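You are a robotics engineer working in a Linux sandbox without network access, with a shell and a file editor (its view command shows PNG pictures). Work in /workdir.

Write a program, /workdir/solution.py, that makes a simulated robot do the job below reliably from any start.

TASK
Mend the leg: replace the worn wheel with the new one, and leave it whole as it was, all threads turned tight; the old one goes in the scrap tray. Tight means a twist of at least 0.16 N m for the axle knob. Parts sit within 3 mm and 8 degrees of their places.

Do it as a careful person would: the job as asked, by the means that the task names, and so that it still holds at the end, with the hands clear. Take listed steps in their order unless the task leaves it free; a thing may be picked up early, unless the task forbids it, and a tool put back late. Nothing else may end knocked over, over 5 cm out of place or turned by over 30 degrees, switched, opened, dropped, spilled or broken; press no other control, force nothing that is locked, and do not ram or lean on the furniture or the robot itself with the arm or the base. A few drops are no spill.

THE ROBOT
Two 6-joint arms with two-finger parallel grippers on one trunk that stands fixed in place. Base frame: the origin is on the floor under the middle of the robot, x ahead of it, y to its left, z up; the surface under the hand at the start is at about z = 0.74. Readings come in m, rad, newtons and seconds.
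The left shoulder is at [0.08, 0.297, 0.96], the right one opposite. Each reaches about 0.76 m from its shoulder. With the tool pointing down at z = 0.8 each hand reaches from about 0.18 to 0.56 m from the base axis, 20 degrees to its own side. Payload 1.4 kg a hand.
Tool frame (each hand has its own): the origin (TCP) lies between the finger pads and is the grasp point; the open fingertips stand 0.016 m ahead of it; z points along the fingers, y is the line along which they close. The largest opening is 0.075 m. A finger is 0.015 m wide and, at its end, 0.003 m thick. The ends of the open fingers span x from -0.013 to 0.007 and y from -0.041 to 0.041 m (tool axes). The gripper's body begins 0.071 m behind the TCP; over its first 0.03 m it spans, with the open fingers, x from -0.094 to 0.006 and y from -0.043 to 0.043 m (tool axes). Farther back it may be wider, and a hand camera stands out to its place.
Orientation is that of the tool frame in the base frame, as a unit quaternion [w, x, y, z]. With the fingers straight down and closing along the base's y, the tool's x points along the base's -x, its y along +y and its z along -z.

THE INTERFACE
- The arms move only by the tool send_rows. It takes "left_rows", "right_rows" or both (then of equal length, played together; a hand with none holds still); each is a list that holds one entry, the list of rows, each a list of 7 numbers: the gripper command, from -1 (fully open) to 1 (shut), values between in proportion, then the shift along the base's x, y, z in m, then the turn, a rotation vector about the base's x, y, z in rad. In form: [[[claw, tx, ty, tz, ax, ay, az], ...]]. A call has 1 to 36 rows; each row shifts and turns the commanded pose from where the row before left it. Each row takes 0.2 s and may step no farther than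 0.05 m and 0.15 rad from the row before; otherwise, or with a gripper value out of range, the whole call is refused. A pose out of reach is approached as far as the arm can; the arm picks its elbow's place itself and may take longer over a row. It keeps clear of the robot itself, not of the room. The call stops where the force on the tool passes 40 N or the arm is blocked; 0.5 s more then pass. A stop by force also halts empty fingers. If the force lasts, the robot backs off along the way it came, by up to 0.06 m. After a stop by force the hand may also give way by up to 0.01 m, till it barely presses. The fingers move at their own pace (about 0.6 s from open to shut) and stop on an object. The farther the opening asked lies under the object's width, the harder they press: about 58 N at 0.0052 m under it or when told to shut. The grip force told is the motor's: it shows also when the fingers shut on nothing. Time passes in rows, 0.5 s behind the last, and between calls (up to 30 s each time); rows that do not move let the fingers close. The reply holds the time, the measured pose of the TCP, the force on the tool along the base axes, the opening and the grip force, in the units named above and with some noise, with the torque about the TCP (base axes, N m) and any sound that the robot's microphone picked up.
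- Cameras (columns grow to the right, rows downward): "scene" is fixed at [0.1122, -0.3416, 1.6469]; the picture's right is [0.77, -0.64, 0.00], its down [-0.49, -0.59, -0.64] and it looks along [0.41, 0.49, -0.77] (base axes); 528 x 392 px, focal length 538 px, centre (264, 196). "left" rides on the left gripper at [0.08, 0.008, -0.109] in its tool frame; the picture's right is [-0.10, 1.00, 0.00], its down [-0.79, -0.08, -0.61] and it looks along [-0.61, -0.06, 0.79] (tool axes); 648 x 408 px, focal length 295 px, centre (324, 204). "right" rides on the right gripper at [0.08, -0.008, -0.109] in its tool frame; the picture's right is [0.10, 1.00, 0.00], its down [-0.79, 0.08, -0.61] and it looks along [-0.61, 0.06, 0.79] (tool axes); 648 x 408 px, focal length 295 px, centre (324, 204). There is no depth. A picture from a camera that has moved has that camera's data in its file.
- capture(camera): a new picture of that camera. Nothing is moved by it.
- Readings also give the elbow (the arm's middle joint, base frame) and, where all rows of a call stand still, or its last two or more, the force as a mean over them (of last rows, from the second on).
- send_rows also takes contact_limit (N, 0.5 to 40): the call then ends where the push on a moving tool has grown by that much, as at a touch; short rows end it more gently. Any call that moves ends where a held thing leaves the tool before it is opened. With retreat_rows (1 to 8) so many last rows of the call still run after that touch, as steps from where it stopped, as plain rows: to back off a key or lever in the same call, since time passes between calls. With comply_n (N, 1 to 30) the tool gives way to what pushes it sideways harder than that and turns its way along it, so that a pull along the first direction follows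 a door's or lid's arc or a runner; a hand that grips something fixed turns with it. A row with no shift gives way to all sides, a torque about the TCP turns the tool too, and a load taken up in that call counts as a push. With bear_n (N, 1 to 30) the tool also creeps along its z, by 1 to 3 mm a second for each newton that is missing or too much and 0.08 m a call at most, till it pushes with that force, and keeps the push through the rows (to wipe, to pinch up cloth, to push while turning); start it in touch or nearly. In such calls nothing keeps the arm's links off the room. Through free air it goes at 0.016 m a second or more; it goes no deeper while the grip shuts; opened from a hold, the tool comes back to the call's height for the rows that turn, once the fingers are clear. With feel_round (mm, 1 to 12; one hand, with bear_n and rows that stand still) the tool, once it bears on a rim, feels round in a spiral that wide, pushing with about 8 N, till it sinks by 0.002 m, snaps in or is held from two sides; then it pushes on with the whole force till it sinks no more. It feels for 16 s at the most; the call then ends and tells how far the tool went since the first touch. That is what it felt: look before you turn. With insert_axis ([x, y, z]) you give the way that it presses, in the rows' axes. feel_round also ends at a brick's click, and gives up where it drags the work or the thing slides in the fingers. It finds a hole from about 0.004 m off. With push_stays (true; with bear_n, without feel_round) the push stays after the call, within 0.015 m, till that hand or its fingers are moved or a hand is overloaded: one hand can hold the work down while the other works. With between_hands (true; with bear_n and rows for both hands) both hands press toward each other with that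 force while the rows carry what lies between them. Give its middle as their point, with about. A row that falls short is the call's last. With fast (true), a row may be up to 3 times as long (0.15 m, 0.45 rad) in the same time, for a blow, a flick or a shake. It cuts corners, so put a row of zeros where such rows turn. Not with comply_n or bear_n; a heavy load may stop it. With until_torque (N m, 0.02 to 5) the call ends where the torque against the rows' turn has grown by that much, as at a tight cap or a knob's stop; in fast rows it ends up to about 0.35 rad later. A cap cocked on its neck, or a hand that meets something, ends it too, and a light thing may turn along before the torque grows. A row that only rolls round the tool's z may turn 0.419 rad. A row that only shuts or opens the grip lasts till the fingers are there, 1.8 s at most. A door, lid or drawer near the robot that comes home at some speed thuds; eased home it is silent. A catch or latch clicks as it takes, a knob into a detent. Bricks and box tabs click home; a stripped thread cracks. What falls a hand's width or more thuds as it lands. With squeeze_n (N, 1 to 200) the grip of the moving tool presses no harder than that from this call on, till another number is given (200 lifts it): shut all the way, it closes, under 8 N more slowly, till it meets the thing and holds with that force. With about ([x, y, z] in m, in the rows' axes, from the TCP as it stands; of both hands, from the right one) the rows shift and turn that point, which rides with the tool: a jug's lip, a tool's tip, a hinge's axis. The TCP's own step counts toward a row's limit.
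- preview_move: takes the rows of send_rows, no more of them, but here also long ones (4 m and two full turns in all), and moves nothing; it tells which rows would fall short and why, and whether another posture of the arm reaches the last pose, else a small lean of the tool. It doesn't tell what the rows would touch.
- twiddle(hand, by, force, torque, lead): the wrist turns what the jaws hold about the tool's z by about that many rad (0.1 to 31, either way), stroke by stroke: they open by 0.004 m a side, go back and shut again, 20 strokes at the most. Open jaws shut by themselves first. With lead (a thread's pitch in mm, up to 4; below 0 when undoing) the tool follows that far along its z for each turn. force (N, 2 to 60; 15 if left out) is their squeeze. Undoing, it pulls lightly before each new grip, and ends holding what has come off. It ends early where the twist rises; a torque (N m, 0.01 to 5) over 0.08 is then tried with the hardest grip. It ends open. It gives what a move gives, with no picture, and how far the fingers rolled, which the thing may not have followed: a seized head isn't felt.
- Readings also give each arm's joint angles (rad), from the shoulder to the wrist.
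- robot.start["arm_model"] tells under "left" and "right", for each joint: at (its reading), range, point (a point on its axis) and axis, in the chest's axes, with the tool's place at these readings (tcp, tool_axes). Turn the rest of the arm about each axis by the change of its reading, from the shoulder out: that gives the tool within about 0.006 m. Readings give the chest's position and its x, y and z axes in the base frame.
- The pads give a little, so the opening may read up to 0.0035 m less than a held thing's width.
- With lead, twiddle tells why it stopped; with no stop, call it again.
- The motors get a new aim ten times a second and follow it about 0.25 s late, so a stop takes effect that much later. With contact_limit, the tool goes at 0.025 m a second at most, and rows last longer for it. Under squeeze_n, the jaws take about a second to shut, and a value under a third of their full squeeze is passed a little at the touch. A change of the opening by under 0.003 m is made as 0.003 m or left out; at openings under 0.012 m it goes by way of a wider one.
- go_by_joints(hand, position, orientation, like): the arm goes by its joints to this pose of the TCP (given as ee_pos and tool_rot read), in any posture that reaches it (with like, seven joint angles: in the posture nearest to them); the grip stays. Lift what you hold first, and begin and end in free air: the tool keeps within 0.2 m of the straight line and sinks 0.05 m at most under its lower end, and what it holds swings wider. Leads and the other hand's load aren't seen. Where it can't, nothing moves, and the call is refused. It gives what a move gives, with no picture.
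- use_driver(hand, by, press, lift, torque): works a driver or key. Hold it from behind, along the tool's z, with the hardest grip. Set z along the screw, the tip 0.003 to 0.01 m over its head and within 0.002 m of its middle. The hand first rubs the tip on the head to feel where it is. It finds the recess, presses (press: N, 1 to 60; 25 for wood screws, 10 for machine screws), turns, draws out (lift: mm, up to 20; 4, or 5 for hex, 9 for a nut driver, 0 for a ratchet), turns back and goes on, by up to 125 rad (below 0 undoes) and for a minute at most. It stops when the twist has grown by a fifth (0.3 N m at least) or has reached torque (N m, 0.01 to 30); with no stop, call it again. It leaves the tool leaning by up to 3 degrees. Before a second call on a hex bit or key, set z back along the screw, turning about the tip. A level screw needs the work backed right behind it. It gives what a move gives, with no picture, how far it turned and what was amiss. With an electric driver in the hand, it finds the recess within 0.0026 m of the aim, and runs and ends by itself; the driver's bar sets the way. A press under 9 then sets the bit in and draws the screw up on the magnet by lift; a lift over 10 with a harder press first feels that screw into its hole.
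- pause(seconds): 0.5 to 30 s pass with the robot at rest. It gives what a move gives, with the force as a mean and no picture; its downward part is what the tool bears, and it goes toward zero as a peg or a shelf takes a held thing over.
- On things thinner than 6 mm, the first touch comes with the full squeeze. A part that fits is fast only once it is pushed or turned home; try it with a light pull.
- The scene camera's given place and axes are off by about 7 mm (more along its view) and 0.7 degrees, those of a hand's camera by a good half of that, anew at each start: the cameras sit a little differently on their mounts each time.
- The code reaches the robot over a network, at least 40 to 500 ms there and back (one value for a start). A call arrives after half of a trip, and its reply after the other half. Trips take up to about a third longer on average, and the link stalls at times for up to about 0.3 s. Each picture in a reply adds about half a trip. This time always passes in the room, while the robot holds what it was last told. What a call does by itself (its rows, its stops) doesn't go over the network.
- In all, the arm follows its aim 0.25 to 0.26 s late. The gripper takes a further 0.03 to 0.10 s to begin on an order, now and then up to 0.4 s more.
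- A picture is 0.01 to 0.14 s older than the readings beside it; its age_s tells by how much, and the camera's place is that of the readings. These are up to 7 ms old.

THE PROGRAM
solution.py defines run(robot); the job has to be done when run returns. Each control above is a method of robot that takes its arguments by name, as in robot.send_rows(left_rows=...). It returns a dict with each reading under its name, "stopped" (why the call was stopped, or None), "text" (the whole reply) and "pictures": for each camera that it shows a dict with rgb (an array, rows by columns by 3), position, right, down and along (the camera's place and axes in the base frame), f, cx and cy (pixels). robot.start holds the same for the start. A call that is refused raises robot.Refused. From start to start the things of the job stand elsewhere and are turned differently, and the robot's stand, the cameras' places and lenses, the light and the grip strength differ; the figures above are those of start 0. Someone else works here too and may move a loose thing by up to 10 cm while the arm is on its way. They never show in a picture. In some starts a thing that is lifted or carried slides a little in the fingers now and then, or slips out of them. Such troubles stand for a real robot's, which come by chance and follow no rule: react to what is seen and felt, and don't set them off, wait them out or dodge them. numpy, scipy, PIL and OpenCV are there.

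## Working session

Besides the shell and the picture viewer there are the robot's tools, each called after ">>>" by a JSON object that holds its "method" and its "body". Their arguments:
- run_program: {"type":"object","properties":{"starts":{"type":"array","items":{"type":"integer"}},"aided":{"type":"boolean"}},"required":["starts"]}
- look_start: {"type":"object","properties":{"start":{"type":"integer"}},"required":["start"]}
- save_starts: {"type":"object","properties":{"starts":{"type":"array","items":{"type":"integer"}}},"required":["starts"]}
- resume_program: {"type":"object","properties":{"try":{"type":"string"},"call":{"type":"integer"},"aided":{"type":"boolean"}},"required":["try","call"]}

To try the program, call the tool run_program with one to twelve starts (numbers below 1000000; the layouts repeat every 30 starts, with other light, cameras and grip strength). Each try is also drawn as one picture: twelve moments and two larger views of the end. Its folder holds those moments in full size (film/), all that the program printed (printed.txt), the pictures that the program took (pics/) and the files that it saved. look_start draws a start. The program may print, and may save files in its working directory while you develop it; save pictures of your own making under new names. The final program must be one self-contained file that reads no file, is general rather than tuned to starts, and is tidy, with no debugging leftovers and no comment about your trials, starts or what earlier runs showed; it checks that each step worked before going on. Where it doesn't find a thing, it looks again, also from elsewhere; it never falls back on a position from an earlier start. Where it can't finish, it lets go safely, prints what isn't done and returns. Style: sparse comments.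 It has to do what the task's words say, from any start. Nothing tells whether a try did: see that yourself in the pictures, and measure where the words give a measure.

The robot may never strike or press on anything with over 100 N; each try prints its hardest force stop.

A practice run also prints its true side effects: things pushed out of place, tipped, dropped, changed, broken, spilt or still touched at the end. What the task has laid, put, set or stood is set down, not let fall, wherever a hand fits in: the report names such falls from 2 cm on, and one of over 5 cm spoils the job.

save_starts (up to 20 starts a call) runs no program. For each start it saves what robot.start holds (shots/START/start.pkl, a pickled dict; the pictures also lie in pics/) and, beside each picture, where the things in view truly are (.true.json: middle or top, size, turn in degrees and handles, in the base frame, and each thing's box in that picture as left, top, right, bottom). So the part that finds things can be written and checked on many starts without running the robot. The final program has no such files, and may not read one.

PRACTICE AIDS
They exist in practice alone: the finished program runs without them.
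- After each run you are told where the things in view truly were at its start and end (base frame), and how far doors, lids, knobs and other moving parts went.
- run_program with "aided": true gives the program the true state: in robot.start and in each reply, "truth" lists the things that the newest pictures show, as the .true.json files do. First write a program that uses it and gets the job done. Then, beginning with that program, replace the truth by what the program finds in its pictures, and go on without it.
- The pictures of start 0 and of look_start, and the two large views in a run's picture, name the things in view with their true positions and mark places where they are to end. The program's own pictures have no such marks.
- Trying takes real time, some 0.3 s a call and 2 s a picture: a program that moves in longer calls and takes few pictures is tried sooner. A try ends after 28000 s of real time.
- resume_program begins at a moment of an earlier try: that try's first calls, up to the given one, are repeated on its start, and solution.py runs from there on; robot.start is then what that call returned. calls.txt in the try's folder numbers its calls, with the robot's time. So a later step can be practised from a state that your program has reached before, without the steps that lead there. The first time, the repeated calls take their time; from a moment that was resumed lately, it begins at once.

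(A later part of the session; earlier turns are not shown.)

```bash
cd /workdir && cat p7_job.py
```

```text
# ---------------------------------------------------------------- the job

LOOKOUTS = [((.30, .25, 1.), -10, 15), ((.30, .15, .96), 30, 5), ((.35, .35, .96), -45, 5), ((.40, .15, .96), 45, 5)]
TIGHT = .38  # N m as read; the knob's end stop comes before that


class Job:
    def __init__(self, robot):
        self.world = World(robot.start)
        self.arms = {hand: Arm(robot, self.world, hand) for hand in SIDE}
        self.eyes = Eyes(robot, self.world, self.arms)
        self.tilt = self.swing = 0

    # ------------------------------------------------------------ places and poses

    def on_axle(self, height):
        return apply(self.world.where('leg'), (0, 0, height))

    def in_tray(self):
        return apply(self.world.where('tray'), (0, 0, TRAY_FLOOR))

    def threaded(self, name):
        return self.world.parent[name] == 'leg'

    def height(self, name):
        return self.world.where(name, 'leg')[2, 3]

    def other(self, arm):
        return next(a for a in self.arms.values() if a is not arm)

    def plan(self, name, *places):
        """Picks the arm and the least tilt that hold a part where it is and at these places.

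        `swing` is how far the hand may turn the knob to either side of its outward direction.
        """
        places = [self.world.where(name)[:3, 3], *places]
        arms = sorted(self.arms.values(), key=lambda arm: -arm.side * np.mean(places, 0)[1])
        for elbow, self.swing, steepest in ((42, 66, 18), (42, 36, 44), (15, 36, 44)):
            for self.tilt, arm in product(range(8, steepest + 1, 2), arms):
                poses = []
                for x, y, z in places:
                    azimuth, stroke = arm.outward((x, y, z)), self.swing * (name == 'knob' and z > TABLE + .1)
                    poses += [tool_pose((x, y, z + PARTS[name].low - .01), azimuth + k * stroke, self.tilt) for k in (-1, 1)]
                    poses.append(tool_pose((x, y, TABLE + .19), azimuth, self.tilt))
                if self.world.reaches(arm.hand, poses, elbow):
                    return arm

    def grip_toward(self, arm, name, swing=0.):
        """A grip on an upright part, swung from the arm's outward direction. The knob is held by two flats."""
        T = self.world.where(name)
        yaw = arm.outward(T[:3, 3]) + swing - heading(T)
        return grip_on(name, yaw - wrap(yaw, 60) * (name == 'knob'), self.tilt)

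    def askew(self, arm):
        """By how much the held part must lean for the hand to put it down: a little, or about a quarter turn."""
        tilt = tilt_of(inv(self.world.offset[arm.holds]))
        return tilt - (np.clip(tilt, -38, 46) if abs(tilt) < 60 else np.clip(tilt - 90 * np.sign(tilt), -47, 46))

    def carry_pose(self, arm, point, azimuth=None):
        """The tool's pose that holds its part as upright as it can, just over point."""
        part, grip, pitch = PARTS[arm.holds], inv(self.world.offset[arm.holds]), self.askew(arm)
        azimuth = arm.outward(point) if azimuth is None else azimuth
        lift = abs(part.radius * np.sin(np.radians(pitch))) + abs(part.middle * np.cos(np.radians(pitch)))
        return shift(*point) @ shift(z=lift) @ turn(azimuth, pitch) @ shift(z=-part.middle) @ turn(-heading(grip)) @ grip

    def crowd(self, name):
        """Points on everything but this part."""
        points = [self.on_axle(height) for height in np.arange(.06, AXLE_TIP, .01)]
        for other in self.eyes.known - {name}:
            shape = self.eyes.shapes[other]
            points.append(apply(self.world.where(other), np.r_[shape.points, shape.patch.inside]))
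        return np.vstack(points)

    def clearance(self, name, poses):
        """How far the open hand keeps from the other things as it comes down to each pose."""
        hand = gripper_shape(PARTS[name].width + .022)
        hand.solid(CAMERA_BOX)
        crowd = np.vstack([self.crowd(name) - (0, 0, depth) for depth in (0, .03, .06)])
        return np.array([hand.distance(apply(inv(T), crowd)) for T in poses])

    def free_spot(self, arm, shunned):
        """A place on the table, and an azimuth, at which neither the held part nor the hand comes near anything."""
        name, table = arm.holds, self.on_axle(0)[2]
        options = grid(np.arange(.28, .49, .02), np.arange(-.1, .37, .02) * arm.side, [table], (-30, 0, 30))
        crowd = np.vstack([self.crowd(name), self.on_axle(0) + ring(.065, 0, 24), *shunned])
        beside = cdist(options[:, :2], crowd[:, :2]).min(1) - PARTS[name].radius - .02
        spots, swings, beside = options[beside > 0, :3], options[beside > 0, 3], beside[beside > 0]
        azimuths = [arm.outward(spot) + swing for spot, swing in zip(spots, swings)]
        poses = [self.carry_pose(arm, spot, azimuth) for spot, azimuth in zip(spots, azimuths)]
        room = np.minimum(beside, self.clearance(name, poses))
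        detour = np.linalg.norm(spots[:, :2] - (.38, .1 * arm.side), axis=1) + np.abs(swings) / 600
        for i in np.argsort(.08 * detour - np.minimum(room, .04)):
            if room[i] > 0 and arm.can_reach(shift(z=.15) @ poses[i], shift(z=-.02) @ poses[i]):
                return spots[i], azimuths[i]
        raise Failure(f'there is no room for the {name}')

    def free_grips(self, arm, name):
        """Grips by which the hand can get at a loose part, the best first."""
        T, options = self.world.where(name), []
        outward = arm.outward(T[:3, 3])
        yaws = np.arange(0, 360, 30) if name == 'knob' else np.arange(0, 360, 15) + outward - heading(T)
        for yaw, tilt in product(yaws, (self.tilt, -8, 10, 25, 40, *range(48, 313, 6))):
            grip = grip_on(name, yaw, wrap(tilt, 360))
            goal = T @ grip
            swing = abs(wrap(heading(goal) - outward, 360))
            if lean(goal) > 135.5 and swing < 95 and (tilt < 45 or 'wheel' not in name):
                room, elbow = self.clearance(name, [goal])[0], self.world.joints_for(arm.hand, goal)[0][2]
                cost = (abs(wrap(tilt - self.tilt, 360)) + swing / 10 + 100 * abs(goal[2, 1]) + 30 * max(.7 - elbow, 0)
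                        + (name == 'knob') * (yaw % 60) - 1e3 * min(room, 10 * room, .025))
                options.append((cost, grip))
        for _, grip in sorted(options, key=lambda option: option[0]):
            if arm.can_reach(shift(z=.07) @ T @ grip, T @ grip):
                yield grip

    # ------------------------------------------------------------ looking

    def withdraw(self, arm, lookout=0):
        (x, y, z), azimuth, tilt = LOOKOUTS[lookout]
        arm.travel(tool_pose((x, y * arm.side, z), azimuth * arm.side, tilt))

    def watch(self, arm):
        """Brings a hand's camera to where it sees the axle from its own side."""
        tip = self.on_axle(AXLE_TIP)
        arm.open()
        for swing, distance in ((35, .17), (20, .19), (0, .22)):
            azimuth = arm.outward(tip) - swing * arm.side
            goal = tool_pose(tip + apply(turn(azimuth), (-distance, 0, .09)), azimuth, 35)
            if self.world.reaches(arm.hand, [goal], 30):
                return arm.travel(goal)

    def check(self, names, *arms):
        """Takes pictures and tells whether all these things are about where they were."""
        seen = set()
        for arm in arms:
            view = self.eyes.look(arm)
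            seen |= {name for name in names if self.eyes.see(view, name) or name == arm.holds and self.eyes.see(view, name, 3)}
        return len(seen) == len(names)

    def locate(self, name, *arms):
        """Looks for a thing on the table, from one lookout after another. Small things are easily mistaken."""
        scores = (.7, .55) if name in ('knob', 'cover') else (.45,)
        for least, lookout, arm in product(scores, range(len(LOOKOUTS)), arms):
            self.withdraw(arm, lookout)
            view = self.eyes.look(arm)
            found = self.eyes.see(view, name) or self.eyes.spot(view, name, least)
            self.withdraw(arm)
            if found:
                return
        raise Failure(f'the {name} is not to be seen')

    def survey(self):
        left, right = self.arms.values()
        for arm in (left, right):
            arm.open()
            for lookout in range(len(LOOKOUTS)):
                self.withdraw(arm, lookout)
                if self.eyes.calibrate(self.eyes.look(arm)):
                    break
            self.withdraw(arm)
        self.locate('leg', left, right)
        self.locate('leg', right, left)
        self.locate('new wheel', left, right)
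        self.locate('tray', right, left)

    def refind(self, arm, name):
        """Finds a part that is not where it should be, on the axle or anywhere else."""
        threaded, seat = self.threaded(name), PARTS[name].seat
        arm.open()
        arm.fly(arm.aloft(arm.at))
        self.withdraw(self.other(arm))
        if threaded or self.world.parent[name] in SIDE:
            self.watch(arm)
            if threaded and not self.check(['leg'], arm):
                self.locate('leg', arm, self.other(arm))
                self.watch(arm)
            self.eyes.thread(name, (seat + AXLE_TIP) / 2, 0, 18, 300 * (AXLE_TIP - seat))
            if self.check([name], arm):
                return
        self.eyes.known.discard(name)
        self.locate(name, arm, self.other(arm))

    # ------------------------------------------------------------ taking

    def approach(self, arm, name, grip):
        """Brings the open fingers round a part, with a look at each stage, and tells whether they got there."""
        names = ['leg', name] if self.threaded(name) else [name]

        def over(height):
            return shift(z=height) @ self.world.where(name) @ grip
        arm.open(PARTS[name].width + .022)
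        for height in (.07, .03):
            for _ in range(3):
                arm.travel(over(height))
                if not self.check(names, arm):
                    raise Lost
                if arm.off(over(height)) < height / 4:
                    break
            else:
                return False
        return arm.fly(over(0), contact_limit=9) and self.check(names, arm) and arm.settle(over(0), .0015)

    def clasp(self, arm, name, squeeze=None):
        arm.shut(squeeze or PARTS[name].squeeze)
        return abs(arm.opening - PARTS[name].width) < .004

    def grasp(self, arm, name):
        grips = (self.grip_toward(arm, name) for _ in range(3)) if self.threaded(name) else self.free_grips(arm, name)
        for grip in islice(grips, 3):
            if self.approach(arm, name, grip) and self.clasp(arm, name):
                return
        raise Lost

    def draw_up(self, arm):
        """Lifts the held part off the axle, never pulling hard enough to lift the leg."""
        for _ in range(5):
            arm.fly(self.carry_pose(arm, self.on_axle(AXLE_TIP + .022), heading(arm.at)), contact_limit=10)
            self.check(['leg', arm.holds], arm)
            if self.height(arm.holds) > AXLE_TIP + .004:
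                return
        raise Failure(f'the {arm.holds} sticks on the axle')

    def take(self, arm, name):
        threaded = self.threaded(name)
        if threaded and name == 'knob':
            self.unscrew(arm)
        else:
            self.grasp(arm, name)
        arm.holds = name
        self.eyes.hand_over(name, arm.hand)
        if threaded:
            self.draw_up(arm)
        else:
            arm.fly(shift(z=.035) @ arm.at)

    # ------------------------------------------------------------ putting

    def let_go(self, arm, name):
        arm.open(PARTS[name].width + .022)
        arm.fly(shift(z=.05) @ arm.at)

    def set_down(self, arm, support='table'):
        name, shunned = arm.holds, []

        def over(height):
            return self.carry_pose(arm, point + (0, 0, height), azimuth)
        for _ in range(5):
            floor = TRAY_FLOOR if support == 'tray' else 0
            point, azimuth = (self.in_tray(), None) if floor else self.free_spot(arm, shunned)
            if not self.world.reaches(arm.hand, [over(0), over(.1)]):
                support = 'table'
                continue
            if floor:
                arm.travel(arm.aloft(over(0)))
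                if not self.check(['tray'], arm):
                    self.locate('tray', self.other(arm), arm)
                point = self.in_tray()
            arm.travel(over(.045))
            self.check([name], arm)
            arm.fly(over(.012), contact_limit=9)
            borne = arm.sink(over(-.012))
            self.check([name], arm)
            if borne and arm.at[2, 3] < over(.007)[2, 3]:
                tipped = self.askew(arm)
                self.eyes.lay(name, support, floor)
                self.let_go(arm, name)
                if tipped or not self.check([name], arm):
                    raise Lost
                return
            arm.fly(arm.aloft(arm.at))
            shunned.append(point)
            self.locate('tray', self.other(arm), arm)
        raise Failure(f'the {name} finds no rest')

    def mount(self, arm):
        """Slides the held part down the axle; the other hand's camera helps to aim."""
        name, helper, rest = arm.holds, self.other(arm), rest_height(arm.holds)

        def over(height):
            return self.carry_pose(arm, self.on_axle(height))

        def compare():
            return self.check(['leg', name], arm, helper)
        for _ in range(4):
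            if not self.world.reaches(arm.hand, [over(AXLE_TIP + .028), over(rest)], 28):
                break
            arm.travel(over(AXLE_TIP + .028))
            self.watch(helper)
            if not compare():
                self.locate('leg', helper)
                continue
            arm.travel(over(AXLE_TIP + .022))
            arm.sink(over(AXLE_TIP + .009), steer=True)
            compare()
            if not arm.sink(over(AXLE_TIP - .003), steer=True):
                arm.sink(over(rest - .012))
            for _ in range(5):
                if self.height(name) < rest + .003 or not arm.wiggle(over(self.height(name))):
                    break
                arm.sink(over(rest - .012))
            compare()
            if self.height(name) < rest + .002:
                self.eyes.thread(name, rest, heading(self.world.where(name, 'leg')), 3)
                self.let_go(arm, name)
                return self.withdraw(helper)
            self.draw_up(arm)
        self.withdraw(helper)
        self.set_down(arm)

    # ------------------------------------------------------------ the knob

    def arc(self, start, angle, rise=0.):
        """Poses of the tool as it turns about the axle."""
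        axle, n = shift(*self.on_axle(0)), int(abs(angle) / 8) + 1
        return [shift(z=rise * k / n) @ axle @ turn(angle * k / n) @ inv(axle) @ start for k in range(1, n + 1)]

    def room_to_turn(self, arm, sense):
        return self.swing - sense * wrap(heading(arm.at) - arm.outward(self.on_axle(0)), 360)

    def regrip(self, arm, sense):
        """Opens, swings back round the knob and takes it by two flats again."""
        arm.open(.048)
        if self.check(['leg', 'knob'], arm):
            goal = self.world.where('knob') @ self.grip_toward(arm, 'knob', -sense * (self.swing - 30))
            arm.fly(*self.arc(arm.at, wrap(heading(goal) - heading(arm.at), 360))[:-1], goal)
            if arm.settle(goal, .002) and self.clasp(arm, 'knob', 55 if sense > 0 else None):
                return
        self.grasp(arm, 'knob')

    def twist(self, arm, angle, push=0., **options):
        """Turns the knob and tells whether the hand went all the way."""
        before = arm.at
        done = arm.go(*self.arc(shift(z=-push) @ before, angle, PITCH * angle / 360), **options)
        self.eyes.screw(wrap(heading(arm.at) - heading(before), 360))
        return done

    def unscrew(self, arm):
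        self.grasp(arm, 'knob')
        for _ in range(60):
            self.twist(arm, self.room_to_turn(arm, 1))
            if self.height('knob') > THREAD_TOP - .0008:
                before = arm.at
                arm.go(shift(z=.012) @ before, pace=.2)
                rise = arm.at[2, 3] - before[2, 3]
                if rise > .0035:
                    return self.world.move('knob', shift(z=rise))
                arm.go(before)
            self.regrip(arm, 1)
        raise Failure('the knob does not come off')

    def nip_up(self, arm):
        """Turns on in small steps and tells whether the twist got high enough."""
        start, angle, torques = arm.at, 0, [0]
        while min(torques[-2:]) < TIGHT and self.room_to_turn(arm, -1) > 0 and angle > -3 * self.swing:
            angle -= 2
            arm.go(self.arc(start, angle)[-1])
            torques.append(arm.torque)
        self.eyes.screw(wrap(heading(arm.at) - heading(start), 360))
        return min(torques[-2:]) >= TIGHT

    def screw_down(self, arm):
        """Turns the knob till it is tight, and tells whether it then sits on the cover."""
        self.grasp(arm, 'knob')
        for _ in range(55):
            if not self.twist(arm, -self.room_to_turn(arm, -1), .003, until_torque=.2) and self.nip_up(arm):
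                self.let_go(arm, 'knob')
                return self.check(['leg', 'knob'], arm) and self.height('knob') < PARTS['knob'].seat + .0015
            self.regrip(arm, -1)
        self.let_go(arm, 'knob')
        return False

    # ------------------------------------------------------------ steps

    def carry(self, name, support):
        """Brings a part to the table, the tray or the leg, by way of the table where one arm can't do it all."""
        for _ in range(8):
            target = apply(self.world.where(support), (0, 0, rest_height(name) if support == 'leg' else 0))
            direct = support != 'table' and self.plan(name, target)
            arm = direct or self.plan(name)
            if not arm:
                raise Failure(f'the {name} is out of reach')
            self.withdraw(self.other(arm))
            try:
                self.take(arm, name)
                if direct and support == 'leg' and not self.askew(arm):
                    self.mount(arm)
                else:
                    self.set_down(arm, support if direct else 'table')
                if self.world.parent[name] == support:
                    return
            except Lost:
                self.refind(arm, name)
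        raise Failure(f'the {name} does not get to the {support}')

    def tighten(self):
        for _ in range(4):
            if not self.threaded('knob'):
                self.carry('knob', 'leg')
            arm = self.plan('knob')
            if not arm:
                raise Failure('the knob is out of reach')
            self.withdraw(self.other(arm))
            try:
                if self.screw_down(arm):
                    return
                self.carry('knob', 'table')
            except Lost:
                self.refind(arm, 'knob')
        raise Failure('the knob does not get tight')

    def review(self):
        left, right = self.arms.values()
        for name in ('tray', 'worn wheel'):
            self.locate(name, right, left)
        if np.abs(self.world.where('worn wheel', 'tray')[:2, 3]).max() > .035:
            self.carry('worn wheel', 'tray')

    def finish(self):
        """Sets down whatever is held and takes the hands away."""
        for arm in self.arms.values():
            with suppress(Failure):
                if arm.holds and cdist([self.world.where(arm.holds)[:3, 3]], [self.on_axle(.09)]) > .037:
                    self.set_down(arm)
            if arm.holds:
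                name, arm.holds = arm.holds, None
                arm.sink(shift(z=TABLE - arm.at[2, 3]) @ arm.at)
                self.let_go(arm, name)
            arm.open()
            self.withdraw(arm)


def run(robot):
    job = Job(robot)
    steps = [('find the parts', job.survey),
             ('take the knob off', job.carry, 'knob', 'table'),
             ('take the cover off', job.carry, 'cover', 'table'),
             ('put the worn wheel in the scrap tray', job.carry, 'worn wheel', 'tray'),
             ('put the new wheel on', job.carry, 'new wheel', 'leg'),
             ('put the cover back', job.carry, 'cover', 'leg'),
             ('screw the knob on tight', job.tighten),
             ('make sure that the worn wheel is still in the tray', job.review)]
    try:
        while steps:
            _, action, *arguments = steps[0]
            action(*arguments)
            steps.pop(0)
    except (Failure, robot.Refused) as trouble:
        print(f'Stopped: {trouble}. Not done: ' + ', '.join(step[0] for step in steps) + '.')
    job.finish()
```

```bash
cd /workdir && cat p3_view.py p4_world.py
```

```text
# ---------------------------------------------------------------- pictures

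Fit = namedtuple('Fit', 'T info pull score support')
NO_FIT = Fit(None, None, None, 0., 0.)


def merit(fit):
    return fit.score * fit.support


class View:
    """One picture. A pose T here is that of a shape in the camera's frame."""

    def __init__(self, picture):
        axes = Rotation.from_matrix(np.c_[picture['right'], picture['down'], picture['along']])
        self.place = pose(axes.as_matrix(), picture['position'])
        self.focal, self.centre = picture['f'], np.array([picture['cx'], picture['cy']]) - .5
        self.rgb = cv2.GaussianBlur(np.asarray(picture['rgb'], np.float32), (0, 0), .6)
        self.size = np.array(self.rgb.shape[1::-1])
        self.dx, self.dy = (cv2.Sobel(self.rgb, -1, *order, scale=1 / 8) for order in ((1, 0), (0, 1)))
        self.level = self.rgb.mean(2) + 25
        self.distance = self.edge_distances()
        self.near, self.far = [], []

    def edge_distances(self):
        """For twelve directions, how far each pixel is from an edge that faces that way."""
        xx, yy, xy = (self.dx ** 2).sum(2), (self.dy ** 2).sum(2), (self.dx * self.dy).sum(2)
        angle, strength = np.arctan2(2 * xy, xx - yy) / 2, 2000 * np.sqrt(xx + yy) / self.level
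        gradient = [(strength * f(angle)).astype(np.int16) for f in (np.cos, np.sin)]
        edges = cv2.Canny(*gradient, 70, 140, L2gradient=True) > 0
        facing = (edges & (np.cos(2 * angle - k * np.pi / 6) > .8) for k in range(12))
        return np.array([cv2.distanceTransform((~f).astype(np.uint8), cv2.DIST_L2, 3) for f in facing]).clip(0, 99)

    def project(self, points):
        return self.focal * points[..., :2] / np.maximum(points[..., 2:], 1e-3) + self.centre

    def framed(self, pixels):
        return ((pixels > 3) & (pixels < self.size - 4)).all(-1)

    def visible(self, shape, T):
        """Edge points in sight. Solids in `near` ride with the camera, those in `far` with the shape."""
        eye = inv(T)[:3, 3]
        points, tangents = shape.edges(eye)
        i = np.flatnonzero(self.framed(self.project(apply(T, points))))
        i = i[~shape.hides(eye, points[i], -2e-4)]
        for other, F in [(s, inv(F) @ T) for s, F in self.near] + [(s, inv(F)) for s, F in self.far]:
            i = i[~other.hides(apply(F, eye), apply(F, points[i]), 5e-4)]
        i = i[np.unique(self.project(apply(T, points[i])) // 2.5, axis=0, return_index=True)[1]]
        return points[i], tangents[i]

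    def trace(self, T, points, tangents):
        pixels = self.project(apply(T, points))
        along = self.project(apply(T, points + 1e-4 * tangents)) - pixels
        along /= np.linalg.norm(along, axis=1)[:, None] + 1e-12
        return pixels, np.c_[-along[:, 1], along[:, 0]]

    def search(self, pixels, normals, reach):
        """Offset and weight of the likeliest edge along each normal."""
        steps = np.arange(-reach - 1, reach + 1.01, .5)
        at = (pixels[:, None] + steps[:, None] * normals[:, None]).astype(np.float32)
        dx, dy = (cv2.remap(d, at, None, cv2.INTER_CUBIC) for d in (self.dx, self.dy))
        nx, ny = normals.T[:, :, None, None]
        across = np.linalg.norm(dx * nx + dy * ny, axis=2)
        along = np.linalg.norm(dy * nx - dx * ny, axis=2)[:, 1:-1]
        level = cv2.remap(self.level, at, None, cv2.INTER_LINEAR)[:, 1:-1]
        a, b, c = across[:, :-2], across[:, 1:-1], across[:, 2:]
        weight = ((b > a) & (b >= c) & (along < .6 * b)) * b * b / (b * b + (.07 * level) ** 2 + 1e-6)
        offset = np.where(weight > 0, steps[1:-1] + .25 * (a - c) / np.minimum(a + c - 2 * b, -1e-9), 0)
        best = np.arange(len(pixels)), np.argmax(weight * np.exp(-.5 * (offset / (.6 * reach)) ** 2), 1)
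        return offset[best], weight[best]

    def slopes(self, T, points, normals):
        """Pixels along the normals for each unit of the shape's twist."""
        Q = apply(T, points)
        g = np.c_[normals, -(normals * Q[:, :2]).sum(1) / Q[:, 2]] * (self.focal / Q[:, 2:]) @ T[:3, :3]
        return np.c_[np.cross(points, g), g]

    def refine(self, shape, T, T0, C0):
        prior = np.linalg.inv(C0)
        for k, reach in enumerate((4, 3, 2.5, 2, 1.5)):
            if k % 2 == 0:
                points, tangents = self.visible(shape, T)
                if len(points) < 20:
                    return NO_FIT
            pixels, normals = self.trace(T, points, tangents)
            offset, weight = self.search(pixels, normals, reach)
            edge = (pixels * normals).sum(1) + offset
            for _ in range(3):
                miss = edge - (self.project(apply(T, points)) * normals).sum(1)
                J = self.slopes(T, points, normals)
                trust = weight / ((1 + (miss / (.3 * reach)) ** 2) * max(reach / 2, 1)) ** 2
                info, pull = J.T @ (J * trust[:, None]), J.T @ (trust * miss)
                last, axes = T, own_axes(inv(T0) @ T)
                stiffness = axes @ prior @ axes.T
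                T = T @ expo(np.linalg.solve(info + stiffness, pull + stiffness @ loga(inv(T) @ T0)))
        match = weight * np.exp(-.5 * (miss / .6) ** 2)
        shared = 1 + trust.sum() / 60  # neighbouring points err alike
        return Fit(last, info / shared, pull / shared, match.mean(), match.sum())

    def find(self, shape, T0, C0):
        """The best fit among the poses that are likely for mean T0 and covariance C0."""
        points, tangents = self.visible(shape, T0)
        if len(points) < 20:
            return NO_FIT
        random = np.random.default_rng(0)
        some = random.permutation(len(points))[:130]
        points, (_, normals) = points[some], self.trace(T0, points[some], tangents[some])
        facing = np.round(np.arctan2(normals[:, 1], normals[:, 0]) * 12 / np.pi).astype(int) % 12
        J, prior = self.slopes(T0, points, normals), np.linalg.inv(C0)

        def draw(C, *count):
            return random.multivariate_normal(np.zeros(6), C, count, check_valid='ignore')

        def rate(twists, blur):
            x = twists.reshape(-1, 6)
            moved = points @ Rotation.from_rotvec(-x[:, :3]).as_matrix() + x[:, None, 3:]
            u, v = np.clip(np.round(self.project(apply(T0, moved))), 0, self.size - 1).astype(int).transpose(2, 0, 1)
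            match = np.mean(1 / (1 + (self.distance[facing, v, u] / blur) ** 2), 1)
            return (match - .002 * ((x @ prior) * x).sum(1)).reshape(twists.shape[:-1])

        twists = draw(1.5 * C0, 4000)
        scores = rate(twists, 4)
        for keep, blur in ((50, 4), (30, 3), (20, 2), (12, 1.5), (8, 1)):
            twists = twists[np.argsort(-scores)[:keep], None]
            steps = draw(np.linalg.inv(2 * prior + 6 * J.T @ J / (len(J) * blur ** 2)), keep, 1800 // keep)
            twists = np.concatenate([twists, twists + steps], 1)
            scores = rate(twists, blur)
            twists, scores = twists[np.arange(keep), scores.argmax(1)], scores.max(1)
        fits = [self.refine(shape, T0 @ expo(x), T0, C0) for x in [np.zeros(6), *twists[np.argsort(-scores)[:3]]]]
        return max(fits, key=merit)

    def candidates(self, shape, table):
        """Poses on the table at which the shape's colours stand out most."""
        rays = (grid(*(np.arange(0, n, 4) for n in self.size)) - self.centre) / self.focal
        rays = np.c_[rays, np.ones(len(rays))] / 4
        hidden = np.any([s.hides(inv(F)[:3, 3], apply(inv(F), rays), .002) for s, F in self.near], 0)
        hidden = hidden.reshape(-(-self.size // 4))
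        spots = grid(np.arange(.16, .74, .007), np.arange(-.6, .6, .007), [0])
        spots = spots[self.framed(self.project(apply(table, spots)))]
        yaws = np.arange(0, shape.period, 12) if shape.period > 60 else np.zeros(1)
        scores = np.zeros((len(yaws), len(spots)))
        colour = np.log(self.rgb + 10) @ np.array(shape.patch.mix, np.float32)
        for k, yaw in enumerate(yaws):
            for sign, points in ((1, shape.patch.inside), (-1, shape.patch.around)):
                pixels = self.project(apply(table, spots)[:, None] + apply(turn(yaw), points) @ table[:3, :3].T)
                u, v = np.clip(np.round(pixels), 0, self.size - 1).astype(int).T
                seen = self.framed(pixels).T & ~hidden[u // 4, v // 4]
                mean = (colour[v, u] * seen).sum(0) / np.maximum(seen.sum(0), 1)
                scores[k] += np.where(seen.mean(0) > .5, sign * mean, -9)
        found = []
        while len(found) < 7 and scores.size and scores.max() > .15:
            k, i = np.unravel_index(scores.argmax(), scores.shape)
            found.append(shift(*spots[i]) @ turn(yaws[k]))
            scores[:, np.linalg.norm(spots - spots[i], axis=1) < .045] = 0
        return found


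# ---------------------------------------------------------------- estimation

class Chain:
    """The six joints of an arm, in the base frame."""
    JOINTS = [0, 1, 3, 4, 5, 6]

    def __init__(self, start, hand):
        model, chest = start['arm_model'][hand], np.array(start['chest position'])
        self.home, self.limits, points, axes = (np.array(model[key])[self.JOINTS] for key in ('at', 'range', 'point', 'axis'))
        self.points, self.axes = points + chest, axes / np.linalg.norm(axes, axis=1)[:, None]
        self.tool = pose(Rotation.from_matrix(np.transpose(model['tool_axes'])).as_matrix(), model['tcp'] + chest)

    def forward(self, q):
        """The tool's pose, its Jacobian in base axes, and a point on each joint."""
        R, p, points, axes = np.eye(3), np.zeros(3), [], []
        for point, axis, angle in zip(self.points, self.axes, q - self.home):
            points.append(R @ point + p)
            axes.append(R @ axis)
            R = R @ rotation(axis * angle)
            p = points[-1] - R @ point
        T, points = pose(R, p) @ self.tool, np.array(points)
        return T, np.c_[axes, np.cross(axes, T[:3, 3] - points)].T, points

    def inverse(self, goal, q):
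        """Joint angles near q, limits aside, and whether they reach the goal."""
        for _ in range(25):
            T, J, _ = self.forward(q)
            error = gap(goal, T)
            if np.abs(error).max() < 1e-5:
                return q, True
            step = J.T @ np.linalg.solve(J @ J.T + 1e-5 * np.eye(6), error)
            q = q + step * min(1, .4 / np.abs(step).max())
        return q, False

    def weight_torques(self, q):
        T, J, points = self.forward(q)
        middles = ((points[1] + points[2]) / 2, (points[2] + points[3]) / 2, points[3], points[5] + .04 * T[:3, 2])
        torques = np.zeros(6)
        for mass, middle, n in zip((1, 1, .5, 1), middles, (2, 3, 4, 6)):
            torques[:n] += mass * (np.cross(middle - points[:n], (0, 0, -9.8)) * J[:3, :n].T).sum(1)
        return torques


class World:
    """A Kalman filter over a tree of frames and the flaws of both arms' joint readings.

    A frame's error is a twist about its origin in its parent's axes. An arm's flaws are six joint
    offsets, the sag of four joints under the arm's weight, and the play of the first joint.
    """
    UNEXPLAINED = spread(.2, .7)

    def __init__(self, start):
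        self.P, self.slot, self.parent, self.offset = np.zeros((0, 0)), {}, {}, {}
        self.chain, self.joints, self.flaws, self.way = {}, {}, {}, {}
        self.place('table', None, shift(z=TABLE), spread((.05, .05, .001), (.01, .01, 2)))
        for hand, side in SIDE.items():
            chain = self.chain[hand] = Chain(start, hand)
            self.joints[hand], self.way[hand] = chain.home, 0.
            self.flaws[hand] = np.radians([0, 0, 0, 0, 0, 0, .04, .08, .08, .1, -.1])
            self.allot(hand + ' arm', np.diag(np.radians([1, 3, 3, 3, 2, 3, .1, .15, .2, .2, .03]) ** 2))
            self.place(hand, hand + ' arm', np.eye(4), self.UNEXPLAINED)
            mount = camera_mount(hand)
            self.place(hand + ' camera', hand, mount, own_axes(mount).T @ spread(.25, (2.5, 2.5, 4.6)) @ own_axes(mount))
            self.joints[hand] = chain.inverse(tool_pose((.42, .2 * side, .85), 0, 0), chain.home)[0]
            # The flaws turn the tool much more than they shift it.
            self.observe(None, hand, chain.forward(self.joints[hand])[0], np.linalg.inv(spread(20, 4)))
            self.joints[hand] = chain.home

    def allot(self, name, C):
        if name not in self.slot:
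            self.slot[name] = slice(len(self.P), len(self.P) + len(C))
            self.P = block_diag(self.P, C)
        slot = self.slot[name]
        self.P[slot], self.P[:, slot] = 0, 0
        self.P[slot, slot] = C

    def place(self, name, parent, T, C):
        self.parent[name], self.offset[name] = parent, T
        self.allot(name, C)

    def loosen(self, name, C):
        self.P[self.slot[name], self.slot[name]] += C

    def move(self, name, T):
        self.offset[name] = T @ self.offset[name]

    def attach(self, name, parent):
        T, J = self.between(parent, name)
        F = np.eye(len(self.P))
        F[self.slot[name]] = own_axes(T).T @ J
        self.parent[name], self.offset[name], self.P = parent, T, F @ self.P @ F.T

    def flaw_effects(self, hand, q):
        sag = np.diag(self.chain[hand].weight_torques(q))[:, 1:5]
        return np.c_[np.eye(6), sag, np.eye(6)[0] * self.way[hand]]

    def linearised(self, name):
        """A frame's pose in the base frame, and its own-axes twist for each unit of the state."""
        J = np.zeros((6, len(self.P)))
        if name is None:
            return np.eye(4), J
        if name.endswith(' arm'):
            hand = name.split()[0]
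            effects = self.flaw_effects(hand, self.joints[hand])
            T, joints, _ = self.chain[hand].forward(self.joints[hand] + effects @ self.flaws[hand])
            J[:, self.slot[name]] = own_axes(T) @ joints @ effects
            return T, J
        T, J = self.linearised(self.parent[name])
        J = adjoint(inv(self.offset[name])) @ J
        J[:, self.slot[name]] += own_axes(self.offset[name])
        return T @ self.offset[name], J

    def between(self, origin, name):
        (A, Ja), (B, Jb) = self.linearised(origin), self.linearised(name)
        return inv(A) @ B, Jb - adjoint(inv(B) @ A) @ Ja

    def where(self, name, origin=None):
        return self.between(origin, name)[0]

    def expect(self, origin, name):
        T, J = self.between(origin, name)
        return T, J @ self.P @ J.T

    def observe(self, origin, name, T, info, pull=0.):
        """Takes in a measurement whose log-likelihood at T @ expo(x) is pull.x - x.info.x / 2."""
        moved = np.zeros(len(self.P))
        for _ in range(3):
            now, J = self.between(origin, name)
            gain = self.P @ J.T @ np.linalg.inv(np.eye(6) + info @ (J @ self.P @ J.T + spread(.04, .1)))
            step = gain @ (pull - info @ (loga(inv(T) @ now) - J @ moved)) - moved
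            moved += step
            for frame in self.offset:
                self.offset[frame] = nudged(self.offset[frame], step[self.slot[frame]])
            for hand in self.flaws:
                self.flaws[hand] = self.flaws[hand] + step[self.slot[hand + ' arm']]
        self.P -= gain @ info @ J @ self.P
        self.P = (self.P + self.P.T) / 2

    def read(self, hand, reading):
        q = self.chain[hand].inverse(reading, self.joints[hand])[0]
        change, self.joints[hand] = q - self.joints[hand], q
        self.way[hand] = np.clip(self.way[hand] + change[0] / .004, -1, 1)
        keep, slot = np.exp(-np.linalg.norm(change) / .8), self.slot[hand]
        self.offset[hand] = expo(keep * loga(self.offset[hand]))
        self.P[slot] *= keep
        self.P[:, slot] *= keep
        self.loosen(hand, (1 - keep ** 2) * self.UNEXPLAINED + spread(.03, .1))

    def joints_for(self, hand, goal):
        """The joint readings at which the tool truly is at goal, and whether it can be."""
        q, reached = self.chain[hand].inverse(goal @ inv(self.offset[hand]), self.joints[hand])
        return q - self.flaw_effects(hand, q) @ self.flaws[hand], reached

    def reading_for(self, hand, goal):
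        return self.chain[hand].forward(self.joints_for(hand, goal)[0])[0]

    def reaches(self, hand, goals, elbow=10):
        low, high = self.chain[hand].limits.T + np.radians([[5], [-5]])
        low[2] = np.radians(elbow)
        solutions = (self.joints_for(hand, goal) for goal in goals)
        return all(reached and (q > low).all() and (q < high).all() for q, reached in solutions)
```

```bash
cd /workdir && cat p5_arm.py p6_eyes.py dev.py
```

```text
# ---------------------------------------------------------------- motion

class Arm:
    """Moves one hand. Goals are true poses of the tool in the base frame.

    `aim` is the reading at which the present command should bring the arm to rest.
    """
    FRICTION = np.array([.03, .03, .03, .004, .004, .004])
    STEP = .004

    def __init__(self, robot, world, hand):
        self.robot, self.world, self.hand, self.side = robot, world, hand, SIDE[hand]
        self.take_in(robot.start)
        self.aim, self.claw, self.holds = self.reading, -1., None

    def take_in(self, reply):
        w, x, y, z = reply[self.hand + '_tool_rot']
        self.reading = pose(Rotation.from_quat([x, y, z, w]).as_matrix(), reply[self.hand + '_ee_pos'])
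        self.opening, self.torque = reply[self.hand + '_width'], reply[self.hand + '_moment'][2]
        before = self.world.joints[self.hand]
        self.world.read(self.hand, self.reading)
        self.swinging = np.abs(self.world.joints[self.hand] - before)[:3].max() > .04

    def rest(self):
        if self.swinging:
            self.take_in(self.robot.pause(seconds=1))

    @property
    def at(self):
        return self.world.where(self.hand)

    def off(self, goal):
        return np.linalg.norm(gap(goal, self.at)[3:])

    def outward(self, point):
        """The azimuth from the arm's first joint to a point."""
        x, y, _ = point - self.world.chain[self.hand].points[0]
        return np.degrees(np.arctan2(y, x))

    def row(self, twist):
        return [self.claw, *map(float, np.roll(twist, 3))]

    def send(self, rows, **options):
        """Plays the rows and tells whether they ran to their end."""
        for first in range(0, len(rows), 36):
            reply = self.robot.send_rows(**{self.hand + '_rows': [rows[first:first + 36]]}, **options)
            self.take_in(reply)
            if reply['stopped']:
                self.aim = self.reading
            if self.holds and self.opening < PARTS[self.holds].width - .006:
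                self.holds = None
                raise Lost
            if reply['stopped']:
                return False
        return True

    def go(self, *goals, pace=1., **options):
        """Long moves set off and arrive gently, since the soft joints swing."""
        rows, joints = [], self.world.joints[self.hand]
        for goal in goals:
            before, joints = joints, self.world.joints_for(self.hand, goal)[0]
            aim = self.world.chain[self.hand].forward(joints)[0]
            twist, self.aim = gap(aim, self.aim), aim
            size = max(np.linalg.norm(twist[:3]) / .09, np.linalg.norm(twist[3:]) / .022, *np.abs(joints - before)[:3] / .07) / pace
            n = 1 if size < 1.6 else int(size) + 1
            shares = np.sin(np.pi * (np.arange(n) + .5) / n)
            rows += [self.row(twist * share) for share in shares / shares.sum()]
        return self.send(rows, **options)

    def trim(self, gains, spare=0.):
        """Has the next move make up for a share of what the last one missed by."""
        miss = gap(self.reading, self.aim)
        self.aim = nudged(self.aim, gains * (miss - np.clip(miss, -spare, spare)))

    def fly(self, *goals, **options):
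        """A move through free air."""
        done = self.go(*goals, **options)
        self.trim(1, self.FRICTION)
        return done

    def settle(self, goal, within):
        """Edges the last millimetres to goal, and tells whether the tool is close to it."""
        for _ in range(3):
            if not within < self.off(goal) < .009:
                break
            self.trim(.7)
            self.go(goal)
        return self.off(goal) < .003

    def sink(self, goal, steer=False):
        """Lowers the tool toward goal in steps, and tells whether something bore it up on the way."""
        self.trim(np.eye(6)[5])
        heights = [self.at[2, 3] - goal[2, 3]]
        while heights[-1] > .001:
            level = heights[0] - len(heights) * self.STEP
            if not self.go(shift(z=level) @ goal):
                return True
            heights.append(self.at[2, 3] - goal[2, 3])
            stalled = sum(h < heights[-1] + .0017 for h in heights[:-1])
            if stalled > 1:
                self.go(shift(z=level + stalled * self.STEP - .001) @ goal)
                return True
            if steer:
                self.trim(np.array([.5, .5, .5, .6, .6, 0]))
        return False

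    def wiggle(self, goal):
        """Twists the held part to and fro in ever wider circles, pressing lightly, and tells whether it sank."""
        part, level = self.world.offset[self.holds], self.at[2, 3]
        self.trim(np.eye(6)[5])
        for radius in (.001, .002, .003, .004):
            points = [*ring(radius, -.007, 10), (0, 0, -.007)]
            self.go(*(shift(*point) @ goal @ part @ turn(7 * np.sin(k * np.pi / 2.5)) @ inv(part)
                      for k, point in enumerate(points)))
            sunk = level - self.at[2, 3]
            if sunk > .003:
                break
        self.go(shift(z=-sunk) @ goal)
        return sunk > .003

    def aloft(self, T):
        """T raised till the hand and its load clear the axle."""
        load = apply(T @ self.world.offset[self.holds], ring(PARTS[self.holds].radius, 0, 12))[:, 2] if self.holds else []
        return shift(z=max(TABLE + AXLE_TIP + .028 - min([T[2, 3] - .024, *load]), 0)) @ T

    def travel(self, goal):
        """Goes over the top of everything unless the goal is close by."""
        far = np.linalg.norm(gap(goal, self.at)[3:5]) > .025
        if far and self.aloft(self.at)[2, 3] > self.at[2, 3] + .005:
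            self.fly(self.aloft(self.at))
        if far and self.aloft(goal)[2, 3] > goal[2, 3] + .005:
            self.fly(self.aloft(goal))
        if self.off(goal) > .004 or np.linalg.norm(gap(goal, self.at)[:3]) > .03:
            self.fly(goal)

    def can_reach(self, *goals):
        """Whether the tool can pass through these poses, and ends well clear of the trunk."""
        if not self.world.reaches(self.hand, goals):
            return False
        goals += (shift(x=-.02) @ goals[-1],)
        poses = [self.aim] + [self.world.reading_for(self.hand, goal) for goal in goals]
        rows = [self.row(gap(b, a)) for a, b in zip(poses, poses[1:])]
        return 'every row is in reach' in self.robot.preview_move(**{self.hand + '_rows': [rows]})['text']

    def open(self, opening=FULL_OPENING):
        self.claw, self.holds = 1 - 2 * opening / FULL_OPENING, None
        if abs(self.opening - opening) > .002:
            self.send([self.row(np.zeros(6))] * 2)

    def shut(self, squeeze):
        self.claw = 1.
        self.send([self.row(np.zeros(6))] * 3, squeeze_n=squeeze)


# ---------------------------------------------------------------- seeing

class Eyes:
    """Finds the things in the hand cameras' pictures and keeps the world up to date."""

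    def __init__(self, robot, world, arms):
        self.robot, self.world, self.arms = robot, world, arms
        self.shapes = {'leg': leg_shape(), 'tray': tray_shape(), 'knob': knob_shape(), 'cover': cover_shape(),
                       'worn wheel': wheel_shape(True), 'new wheel': wheel_shape(False)}
        self.known = set()
        world.place('leg', 'table', np.eye(4), np.eye(6))
        for name in ('worn wheel', 'cover', 'knob'):
            self.thread(name, PARTS[name].seat, 0, 18)

    def thread(self, name, height, yaw=0., yaw_doubt=.01, height_doubt=.4):
        """Notes that a part is on the axle."""
        self.world.place(name, 'leg', shift(z=height) @ turn(yaw), spread((.2, .2, yaw_doubt), (.15, .15, height_doubt)))
        self.known.add(name)

    def lay(self, name, support, floor):
        """Notes that a part has come to rest on a level surface."""
        self.world.attach(name, support)
        self.world.loosen(name, spread((5, 5, 5 if self.shapes[name].period else .01), (2, 2, 1.5)))
        T = upright(self.world.offset[name])
        self.world.observe(support, name, shift(z=floor - T[2, 3]) @ T, np.linalg.inv(spread((.1, .1, 1e3), (1e3, 1e3, .2))))

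    def hand_over(self, name, hand):
        self.world.attach(name, hand)
        self.world.loosen(name, spread(1.5, (1, 1.5, 1)))

    def screw(self, angle):
        """Notes that the knob was turned on its thread."""
        self.world.move('knob', shift(z=PITCH * angle / 360) @ turn(angle))
        self.world.loosen('knob', spread((.01, .01, 5), (.01, .01, .1)))

    def look(self, arm):
        arm.rest()
        view = View(self.robot.capture(camera=arm.hand)['pictures'][arm.hand])
        view.hand, view.camera = arm.hand, arm.hand + ' camera'
        self.world.read(arm.hand, view.place @ inv(camera_mount(arm.hand)))
        return view

    def calibrate(self, view):
        """Finds how the camera sits on the hand from the open fingers in its picture."""
        view.near = view.far = []
        fit = view.find(finger_outline(self.arms[view.hand].opening), *self.world.expect(view.camera, view.hand))
        if fit.score > .6:
            self.world.observe(view.camera, view.hand, *fit[:3])
        return fit.score > .6

    def stage(self, view, name):
        """Tells the view what may hide a thing, and returns the thing's shape."""
        shape, whole = self.shapes[name], [name]
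        if name == 'leg':
            whole += [part for part in sorted(self.known - {'knob'}) if self.world.parent[part] == 'leg']
            shape = Shape(shape.period, shape.patch).add(shape, np.eye(4))
            for part in whole[1:]:
                shape.add(self.shapes[part], self.world.offset[part])
        others = {other: self.shapes[other] for other in sorted(self.known) if other not in whole
                  and (self.world.parent[other] != 'leg' or 'leg' in self.known or name == 'leg')}
        others.update({hand: gripper_shape(arm.opening) for hand, arm in self.arms.items()})
        view.near, view.far = [], []
        for other, solid in others.items():
            if view.hand in (other, self.world.parent[other]):
                view.near.append((solid, self.world.where(other, view.camera)))
            else:
                view.far.append((solid, self.world.where(other, name)))
        return shape

    def slack(self, name):
        """How far a thing may have moved unnoticed."""
        parent, yaw = self.world.parent[name], 5 if self.shapes[name].period else .01
        if parent in ('table', 'tray'):
            return spread((.01, .01, yaw), (7, 7, .01))
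        if parent == 'leg':
            return spread((.5, .5, 2 * yaw), (.2, .2, 2))
        return spread((2, 5, 2), (2.5, .7, 2.5))

    def see(self, view, name, doubt=1):
        """Fits a thing near where it is expected."""
        if not {name, self.world.parent.get(name)} <= self.known | {'table', *SIDE}:
            return False
        shape, slack = self.stage(view, name), doubt ** 2 * self.slack(name)
        T0, C0 = self.world.expect(view.camera, name)
        axes = own_axes(self.world.offset[name])
        loose = axes @ slack @ axes.T
        fit = view.find(shape, T0, 2 * C0 + loose + spread(.1, .2))
        if fit.score < .37:
            return False
        pull = fit.pull - fit.info @ loga(inv(fit.T) @ T0)

        def evidence(C):
            M = np.eye(6) + fit.info @ (C + spread(.04, .1))
            return (pull @ (C + spread(.04, .1)) @ np.linalg.solve(M, pull) - np.linalg.slogdet(M)[1]) / 2
        if evidence(C0 + loose) > evidence(C0) + 2:
            self.world.loosen(name, slack)
        self.world.observe(view.camera, name, *fit[:3])
        return True

    def guesses(self, view, name):
        """Poses and their covariances: flat on the table, or for a part also propped up on something."""
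        period = self.shapes[name].period
        yaw = 18 if period == 60 else 6 if period else .01
        spots = view.candidates(self.stage(view, name), self.world.where('table', view.camera))
        if name == 'leg':
            spots += [T @ shift(-.12) @ turn(180) for T in spots[:3]]
        for T in spots:
            yield False, T, spread((.1, .1, yaw), (25, 25, .2))
        if name not in PARTS:
            return
        eye, middle = self.world.where(view.camera, 'table')[:3, 3], PARTS[name].middle
        leans = ((0, 1), (23, 6)) if 'wheel' in name else ((0, 1), (45, 6), (90, 8), (135, 6), (180, 1))
        for (i, T), level in product(enumerate(spots), (.03, .095)):
            start = T[:3, 3] + (0, 0, middle)
            ray = (eye - start) / (eye - start)[2]
            point = start + (level - middle) * ray
            if level > .05 and np.hypot(*(point - self.world.offset['leg'][:3, 3])[:2]) > .08:
                continue
            for pitch, count in leans[:None if i < 3 else 1]:
                for azimuth in np.arange(count) * 360 / count:
                    guess = shift(*point) @ turn(azimuth, pitch) @ shift(z=-middle)
                    doubt = own_axes(guess).T @ spread((13, 13, yaw), 9) @ own_axes(guess)
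                    yield True, guess, doubt + block_diag(np.zeros((3, 3)), np.outer(ray, ray) * .013 ** 2)

    def occupied(self, view, name, T):
        """Whether another part is known to be where this one seems to be."""
        others = self.known & set(PARTS) if name in PARTS else ()
        return any(np.linalg.norm(gap(T, self.world.where(other, view.camera))[3:]) < .8 * min(PARTS[name].radius, PARTS[other].radius)
                   for other in others)

    def spot(self, view, name, least):
        """Looks for a thing all over the table."""
        self.known.discard(name)
        self.world.place(name, 'table', np.eye(4), np.eye(6))
        fits = {False: NO_FIT, True: NO_FIT}
        for propped, T, C in self.guesses(view, name):
            self.world.place(name, 'table', T, C)
            fit = view.find(self.stage(view, name), *self.world.expect(view.camera, name))
            if merit(fit) > merit(fits[propped]) and not self.occupied(view, name, fit.T):
                fits[propped] = fit
        propped = merit(fits[True]) > 1.25 * merit(fits[False])
        fit = fits[propped]
        if fit.score < least or fit.support < 25:
            return False
        T, yaw = self.world.where(view.camera, 'table') @ fit.T, 90 if self.shapes[name].period else .01
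        if propped:
            self.world.place(name, 'table', T, own_axes(T).T @ spread((30, 30, yaw), 300) @ own_axes(T))
        else:
            self.world.place(name, 'table', shift(z=-T[2, 3]) @ upright(T), spread((.1, .1, yaw), (300, 300, .2)))
        self.world.observe(view.camera, name, *fit[:3])
        self.known.add(name)
        return True




# ================================================================ DEV HOOKS
import pickle, sys, time, traceback, functools, os
np.set_printoptions(suppress=True, linewidth=220, precision=1, sign=' ')
REPLAY = None   # (folder, calls)
LOG, TRUTH, OUT, DEPTH, FITS = [], {}, [], [0], []
NAMES = {'leg': 'clamped rollator leg', 'knob': 'axle knob', 'cover': 'hub cover', 'tray': 'scrap tray'}
HALF = {'knob': .0095, 'cover': .0075, 'worn wheel': .02, 'new wheel': .02}
def say(*a): OUT.append(f'{len(LOG):3d} ' + ' ' * DEPTH[0] + ' '.join(map(str, a)))
class Done(BaseException): pass
class Logged:
    def __init__(s, robot):
        s.robot, s.Refused, s.old = robot, robot.Refused, []
        s.start = robot.start
        if REPLAY:
            d = pickle.load(open(f'/workdir/runs/{REPLAY[0]}/log.pkl', 'rb')); s.start, s.old = d['start'], d['log'][:REPLAY[1]]
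        s.note(s.start)
    def note(s, r):
        for t in r.get('truth', []): TRUTH[t['name']] = dict(t, call=len(LOG))
    def __getattr__(s, name):
        def call(**k):
            if len(LOG) < len(s.old):
                x = s.old[len(LOG)]
                assert x[0] == name and set(x[1]) == set(k), ('replay differs', len(LOG), x[0], name, list(x[1]), list(k))
                r = x[2]
            else:
                r = getattr(s.robot, name)(**k)
            LOG.append((name, k, r)); s.note(r)
            if name == 'preview_move' and 'every row' not in r['text']: say('  >>', r['text'][:300])
            if name == 'send_rows':
                extra = [l for l in r['text'].split('\n') if l[:4] not in ('left', 'righ', 'time', 'ches')]
                if extra: say('  >>', extra)
            return r
        return call
def traced(cls, name, after=None):
    f = getattr(cls, name)
    @functools.wraps(f)
    def g(self, *a, **k):
        if after is None:
            say(name, *[x.hand if isinstance(x, Arm) else np.round(x if np.ndim(x) < 2 else x[:3, 3], 3).tolist() if isinstance(x, (np.ndarray, float)) else x for x in a], k or ''); DEPTH[0] += 1
        try: r = f(self, *a, **k)
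        finally: DEPTH[0] -= after is None
        if after: after(self, r, *a, **k)
        return r
    setattr(cls, name, g)
def after_send(arm, r, rows, **k):
    m = gap(arm.reading, arm.aim); h = arm.hand; R = LOG[-1][2]
    say(f"  {h[0]} t{R['time_s']:.0f} n{len(rows)} at", np.round(1e3 * arm.at[:3, 3], 1), f'az{heading(arm.at):.1f} lag', 1e3 * m[3:], np.degrees(m[:3]), 'f', R[h + '_force'], R[h + '_moment'], f'w{1e3 * arm.opening:.1f}', '' if r else 'STOP', k or '')
_find = View.find
def find(s, sh, T0, C0):
    f = _find(s, sh, T0, C0); FITS.append((f, sh, list(s.near), list(s.far), T0)); return f
View.find = find
def after_see(eyes, r, view, name, doubt=1):
    W = eyes.world; b = max(FITS, key=lambda x: merit(x[0]), default=None); t = TRUTH.get(NAMES.get(name, name)); s = ''
    if b:
        s = f'{b[0].score:.2f}/{b[0].support:.0f}'
        if b[0].T is not None and len(FITS) == 1: d = loga(inv(b[4]) @ b[0].T); s += f' innov {1e3 * d[3:]} {np.degrees(d[:3])}'
        view.items = getattr(view, 'items', []) + [(b[0] if r else Fit(b[4], 0, 0, 0, 0), *b[1:4])]
        if view not in VIEWS: VIEWS.append(view); view.call = len(LOG)
    if name in W.offset and r:
        T = W.where(name)
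        if name in HALF and 'leg' in eyes.known:
            L = W.where(name, 'leg'); s += f' | in leg {1e3 * L[:3, 3]} lean {lean(L):.1f} yaw {heading(L):.1f}'
            if W.parent[name] in SIDE: s += f' inhand {1e3 * W.offset[name][:3, 3]}'
        if t: s += f" | true {np.round(1e3 * np.subtract(t['centre'], (0, 0, HALF.get(name, 0))))} tilt {t['tilt']} yaw {t['yaw']} est {1e3 * T[:3, 3]} {heading(T):.1f}"
    say('  see' if r else '  MISS', view.hand[0], name, s); FITS.clear()
VIEWS = []
def after_cal(eyes, r, view): say('  cal', view.hand, r, f'{FITS[-1][0].score:.2f}'); FITS.clear()
def draw(v, items, k=1, g=.7):
    im = cv2.resize(((np.clip(v.rgb[:, :, ::-1], 0, 255) / 255.) ** g * 255).astype(np.uint8), None, fx=k, fy=k, interpolation=cv2.INTER_CUBIC)
    for f, sh, near, far in items:
        v.near, v.far = near, far; P, D = v.visible(sh, f.T)
        if not len(P): continue
        uv, n = v.trace(f.T, P, D); off, w = v.search(uv, n, 1.5)
        for p, o, ww in zip(uv, off, w):
            cv2.circle(im, tuple(np.round(((p + .5) * k - .5) * 16).astype(int)), 8 + 4 * k, (0, 255, 0) if ww > .3 and abs(o) < .7 else (255, 0, 255), -1, cv2.LINE_AA, 4)
    return im
def flush_views():
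    for v in VIEWS: cv2.imwrite(f'o{v.call:03d}.jpg', draw(v, v.items, 2), [cv2.IMWRITE_JPEG_QUALITY, 85])
    VIEWS.clear()
_look = Eyes.look
def look(s, arm): flush_views(); return _look(s, arm)
Eyes.look = look
traced(Arm, 'send', after_send); traced(Eyes, 'see', after_see); traced(Eyes, 'spot', after_see); traced(Eyes, 'calibrate', after_cal)
for n, f in list(vars(Job).items()):
    if callable(f) and n not in 'in_tray crowd clearance free_grips askew grip_toward on_axle other carry_pose check arc __init__ threaded height room_to_turn'.split(): traced(Job, n)
traced(Arm, 'sink'); traced(Arm, 'wiggle')
_plan = Job.plan
def plan(s, *a):
    r = _plan(s, *a); say('  ->', r and r.hand, s.tilt, s.swing); return r
Job.plan = plan
if os.path.exists('/workdir/extra.py'): exec(open('/workdir/extra.py').read())
_run = run
def run(robot):
    r = Logged(robot)
    try: _run(r)
    except Done: say('DONE (dev stop)')
    except Exception: say(traceback.format_exc()); print(traceback.format_exc()[-600:])
    flush_views()
    pickle.dump(dict(start=r.start, log=LOG), open('log.pkl', 'wb')); open('trace.txt', 'w').write('\n'.join(OUT) + '\n')
    print('calls', len(LOG), 'pics', sum(x[0] == 'capture' for x in LOG), 'misses', sum('MISS' in l for l in OUT))
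```

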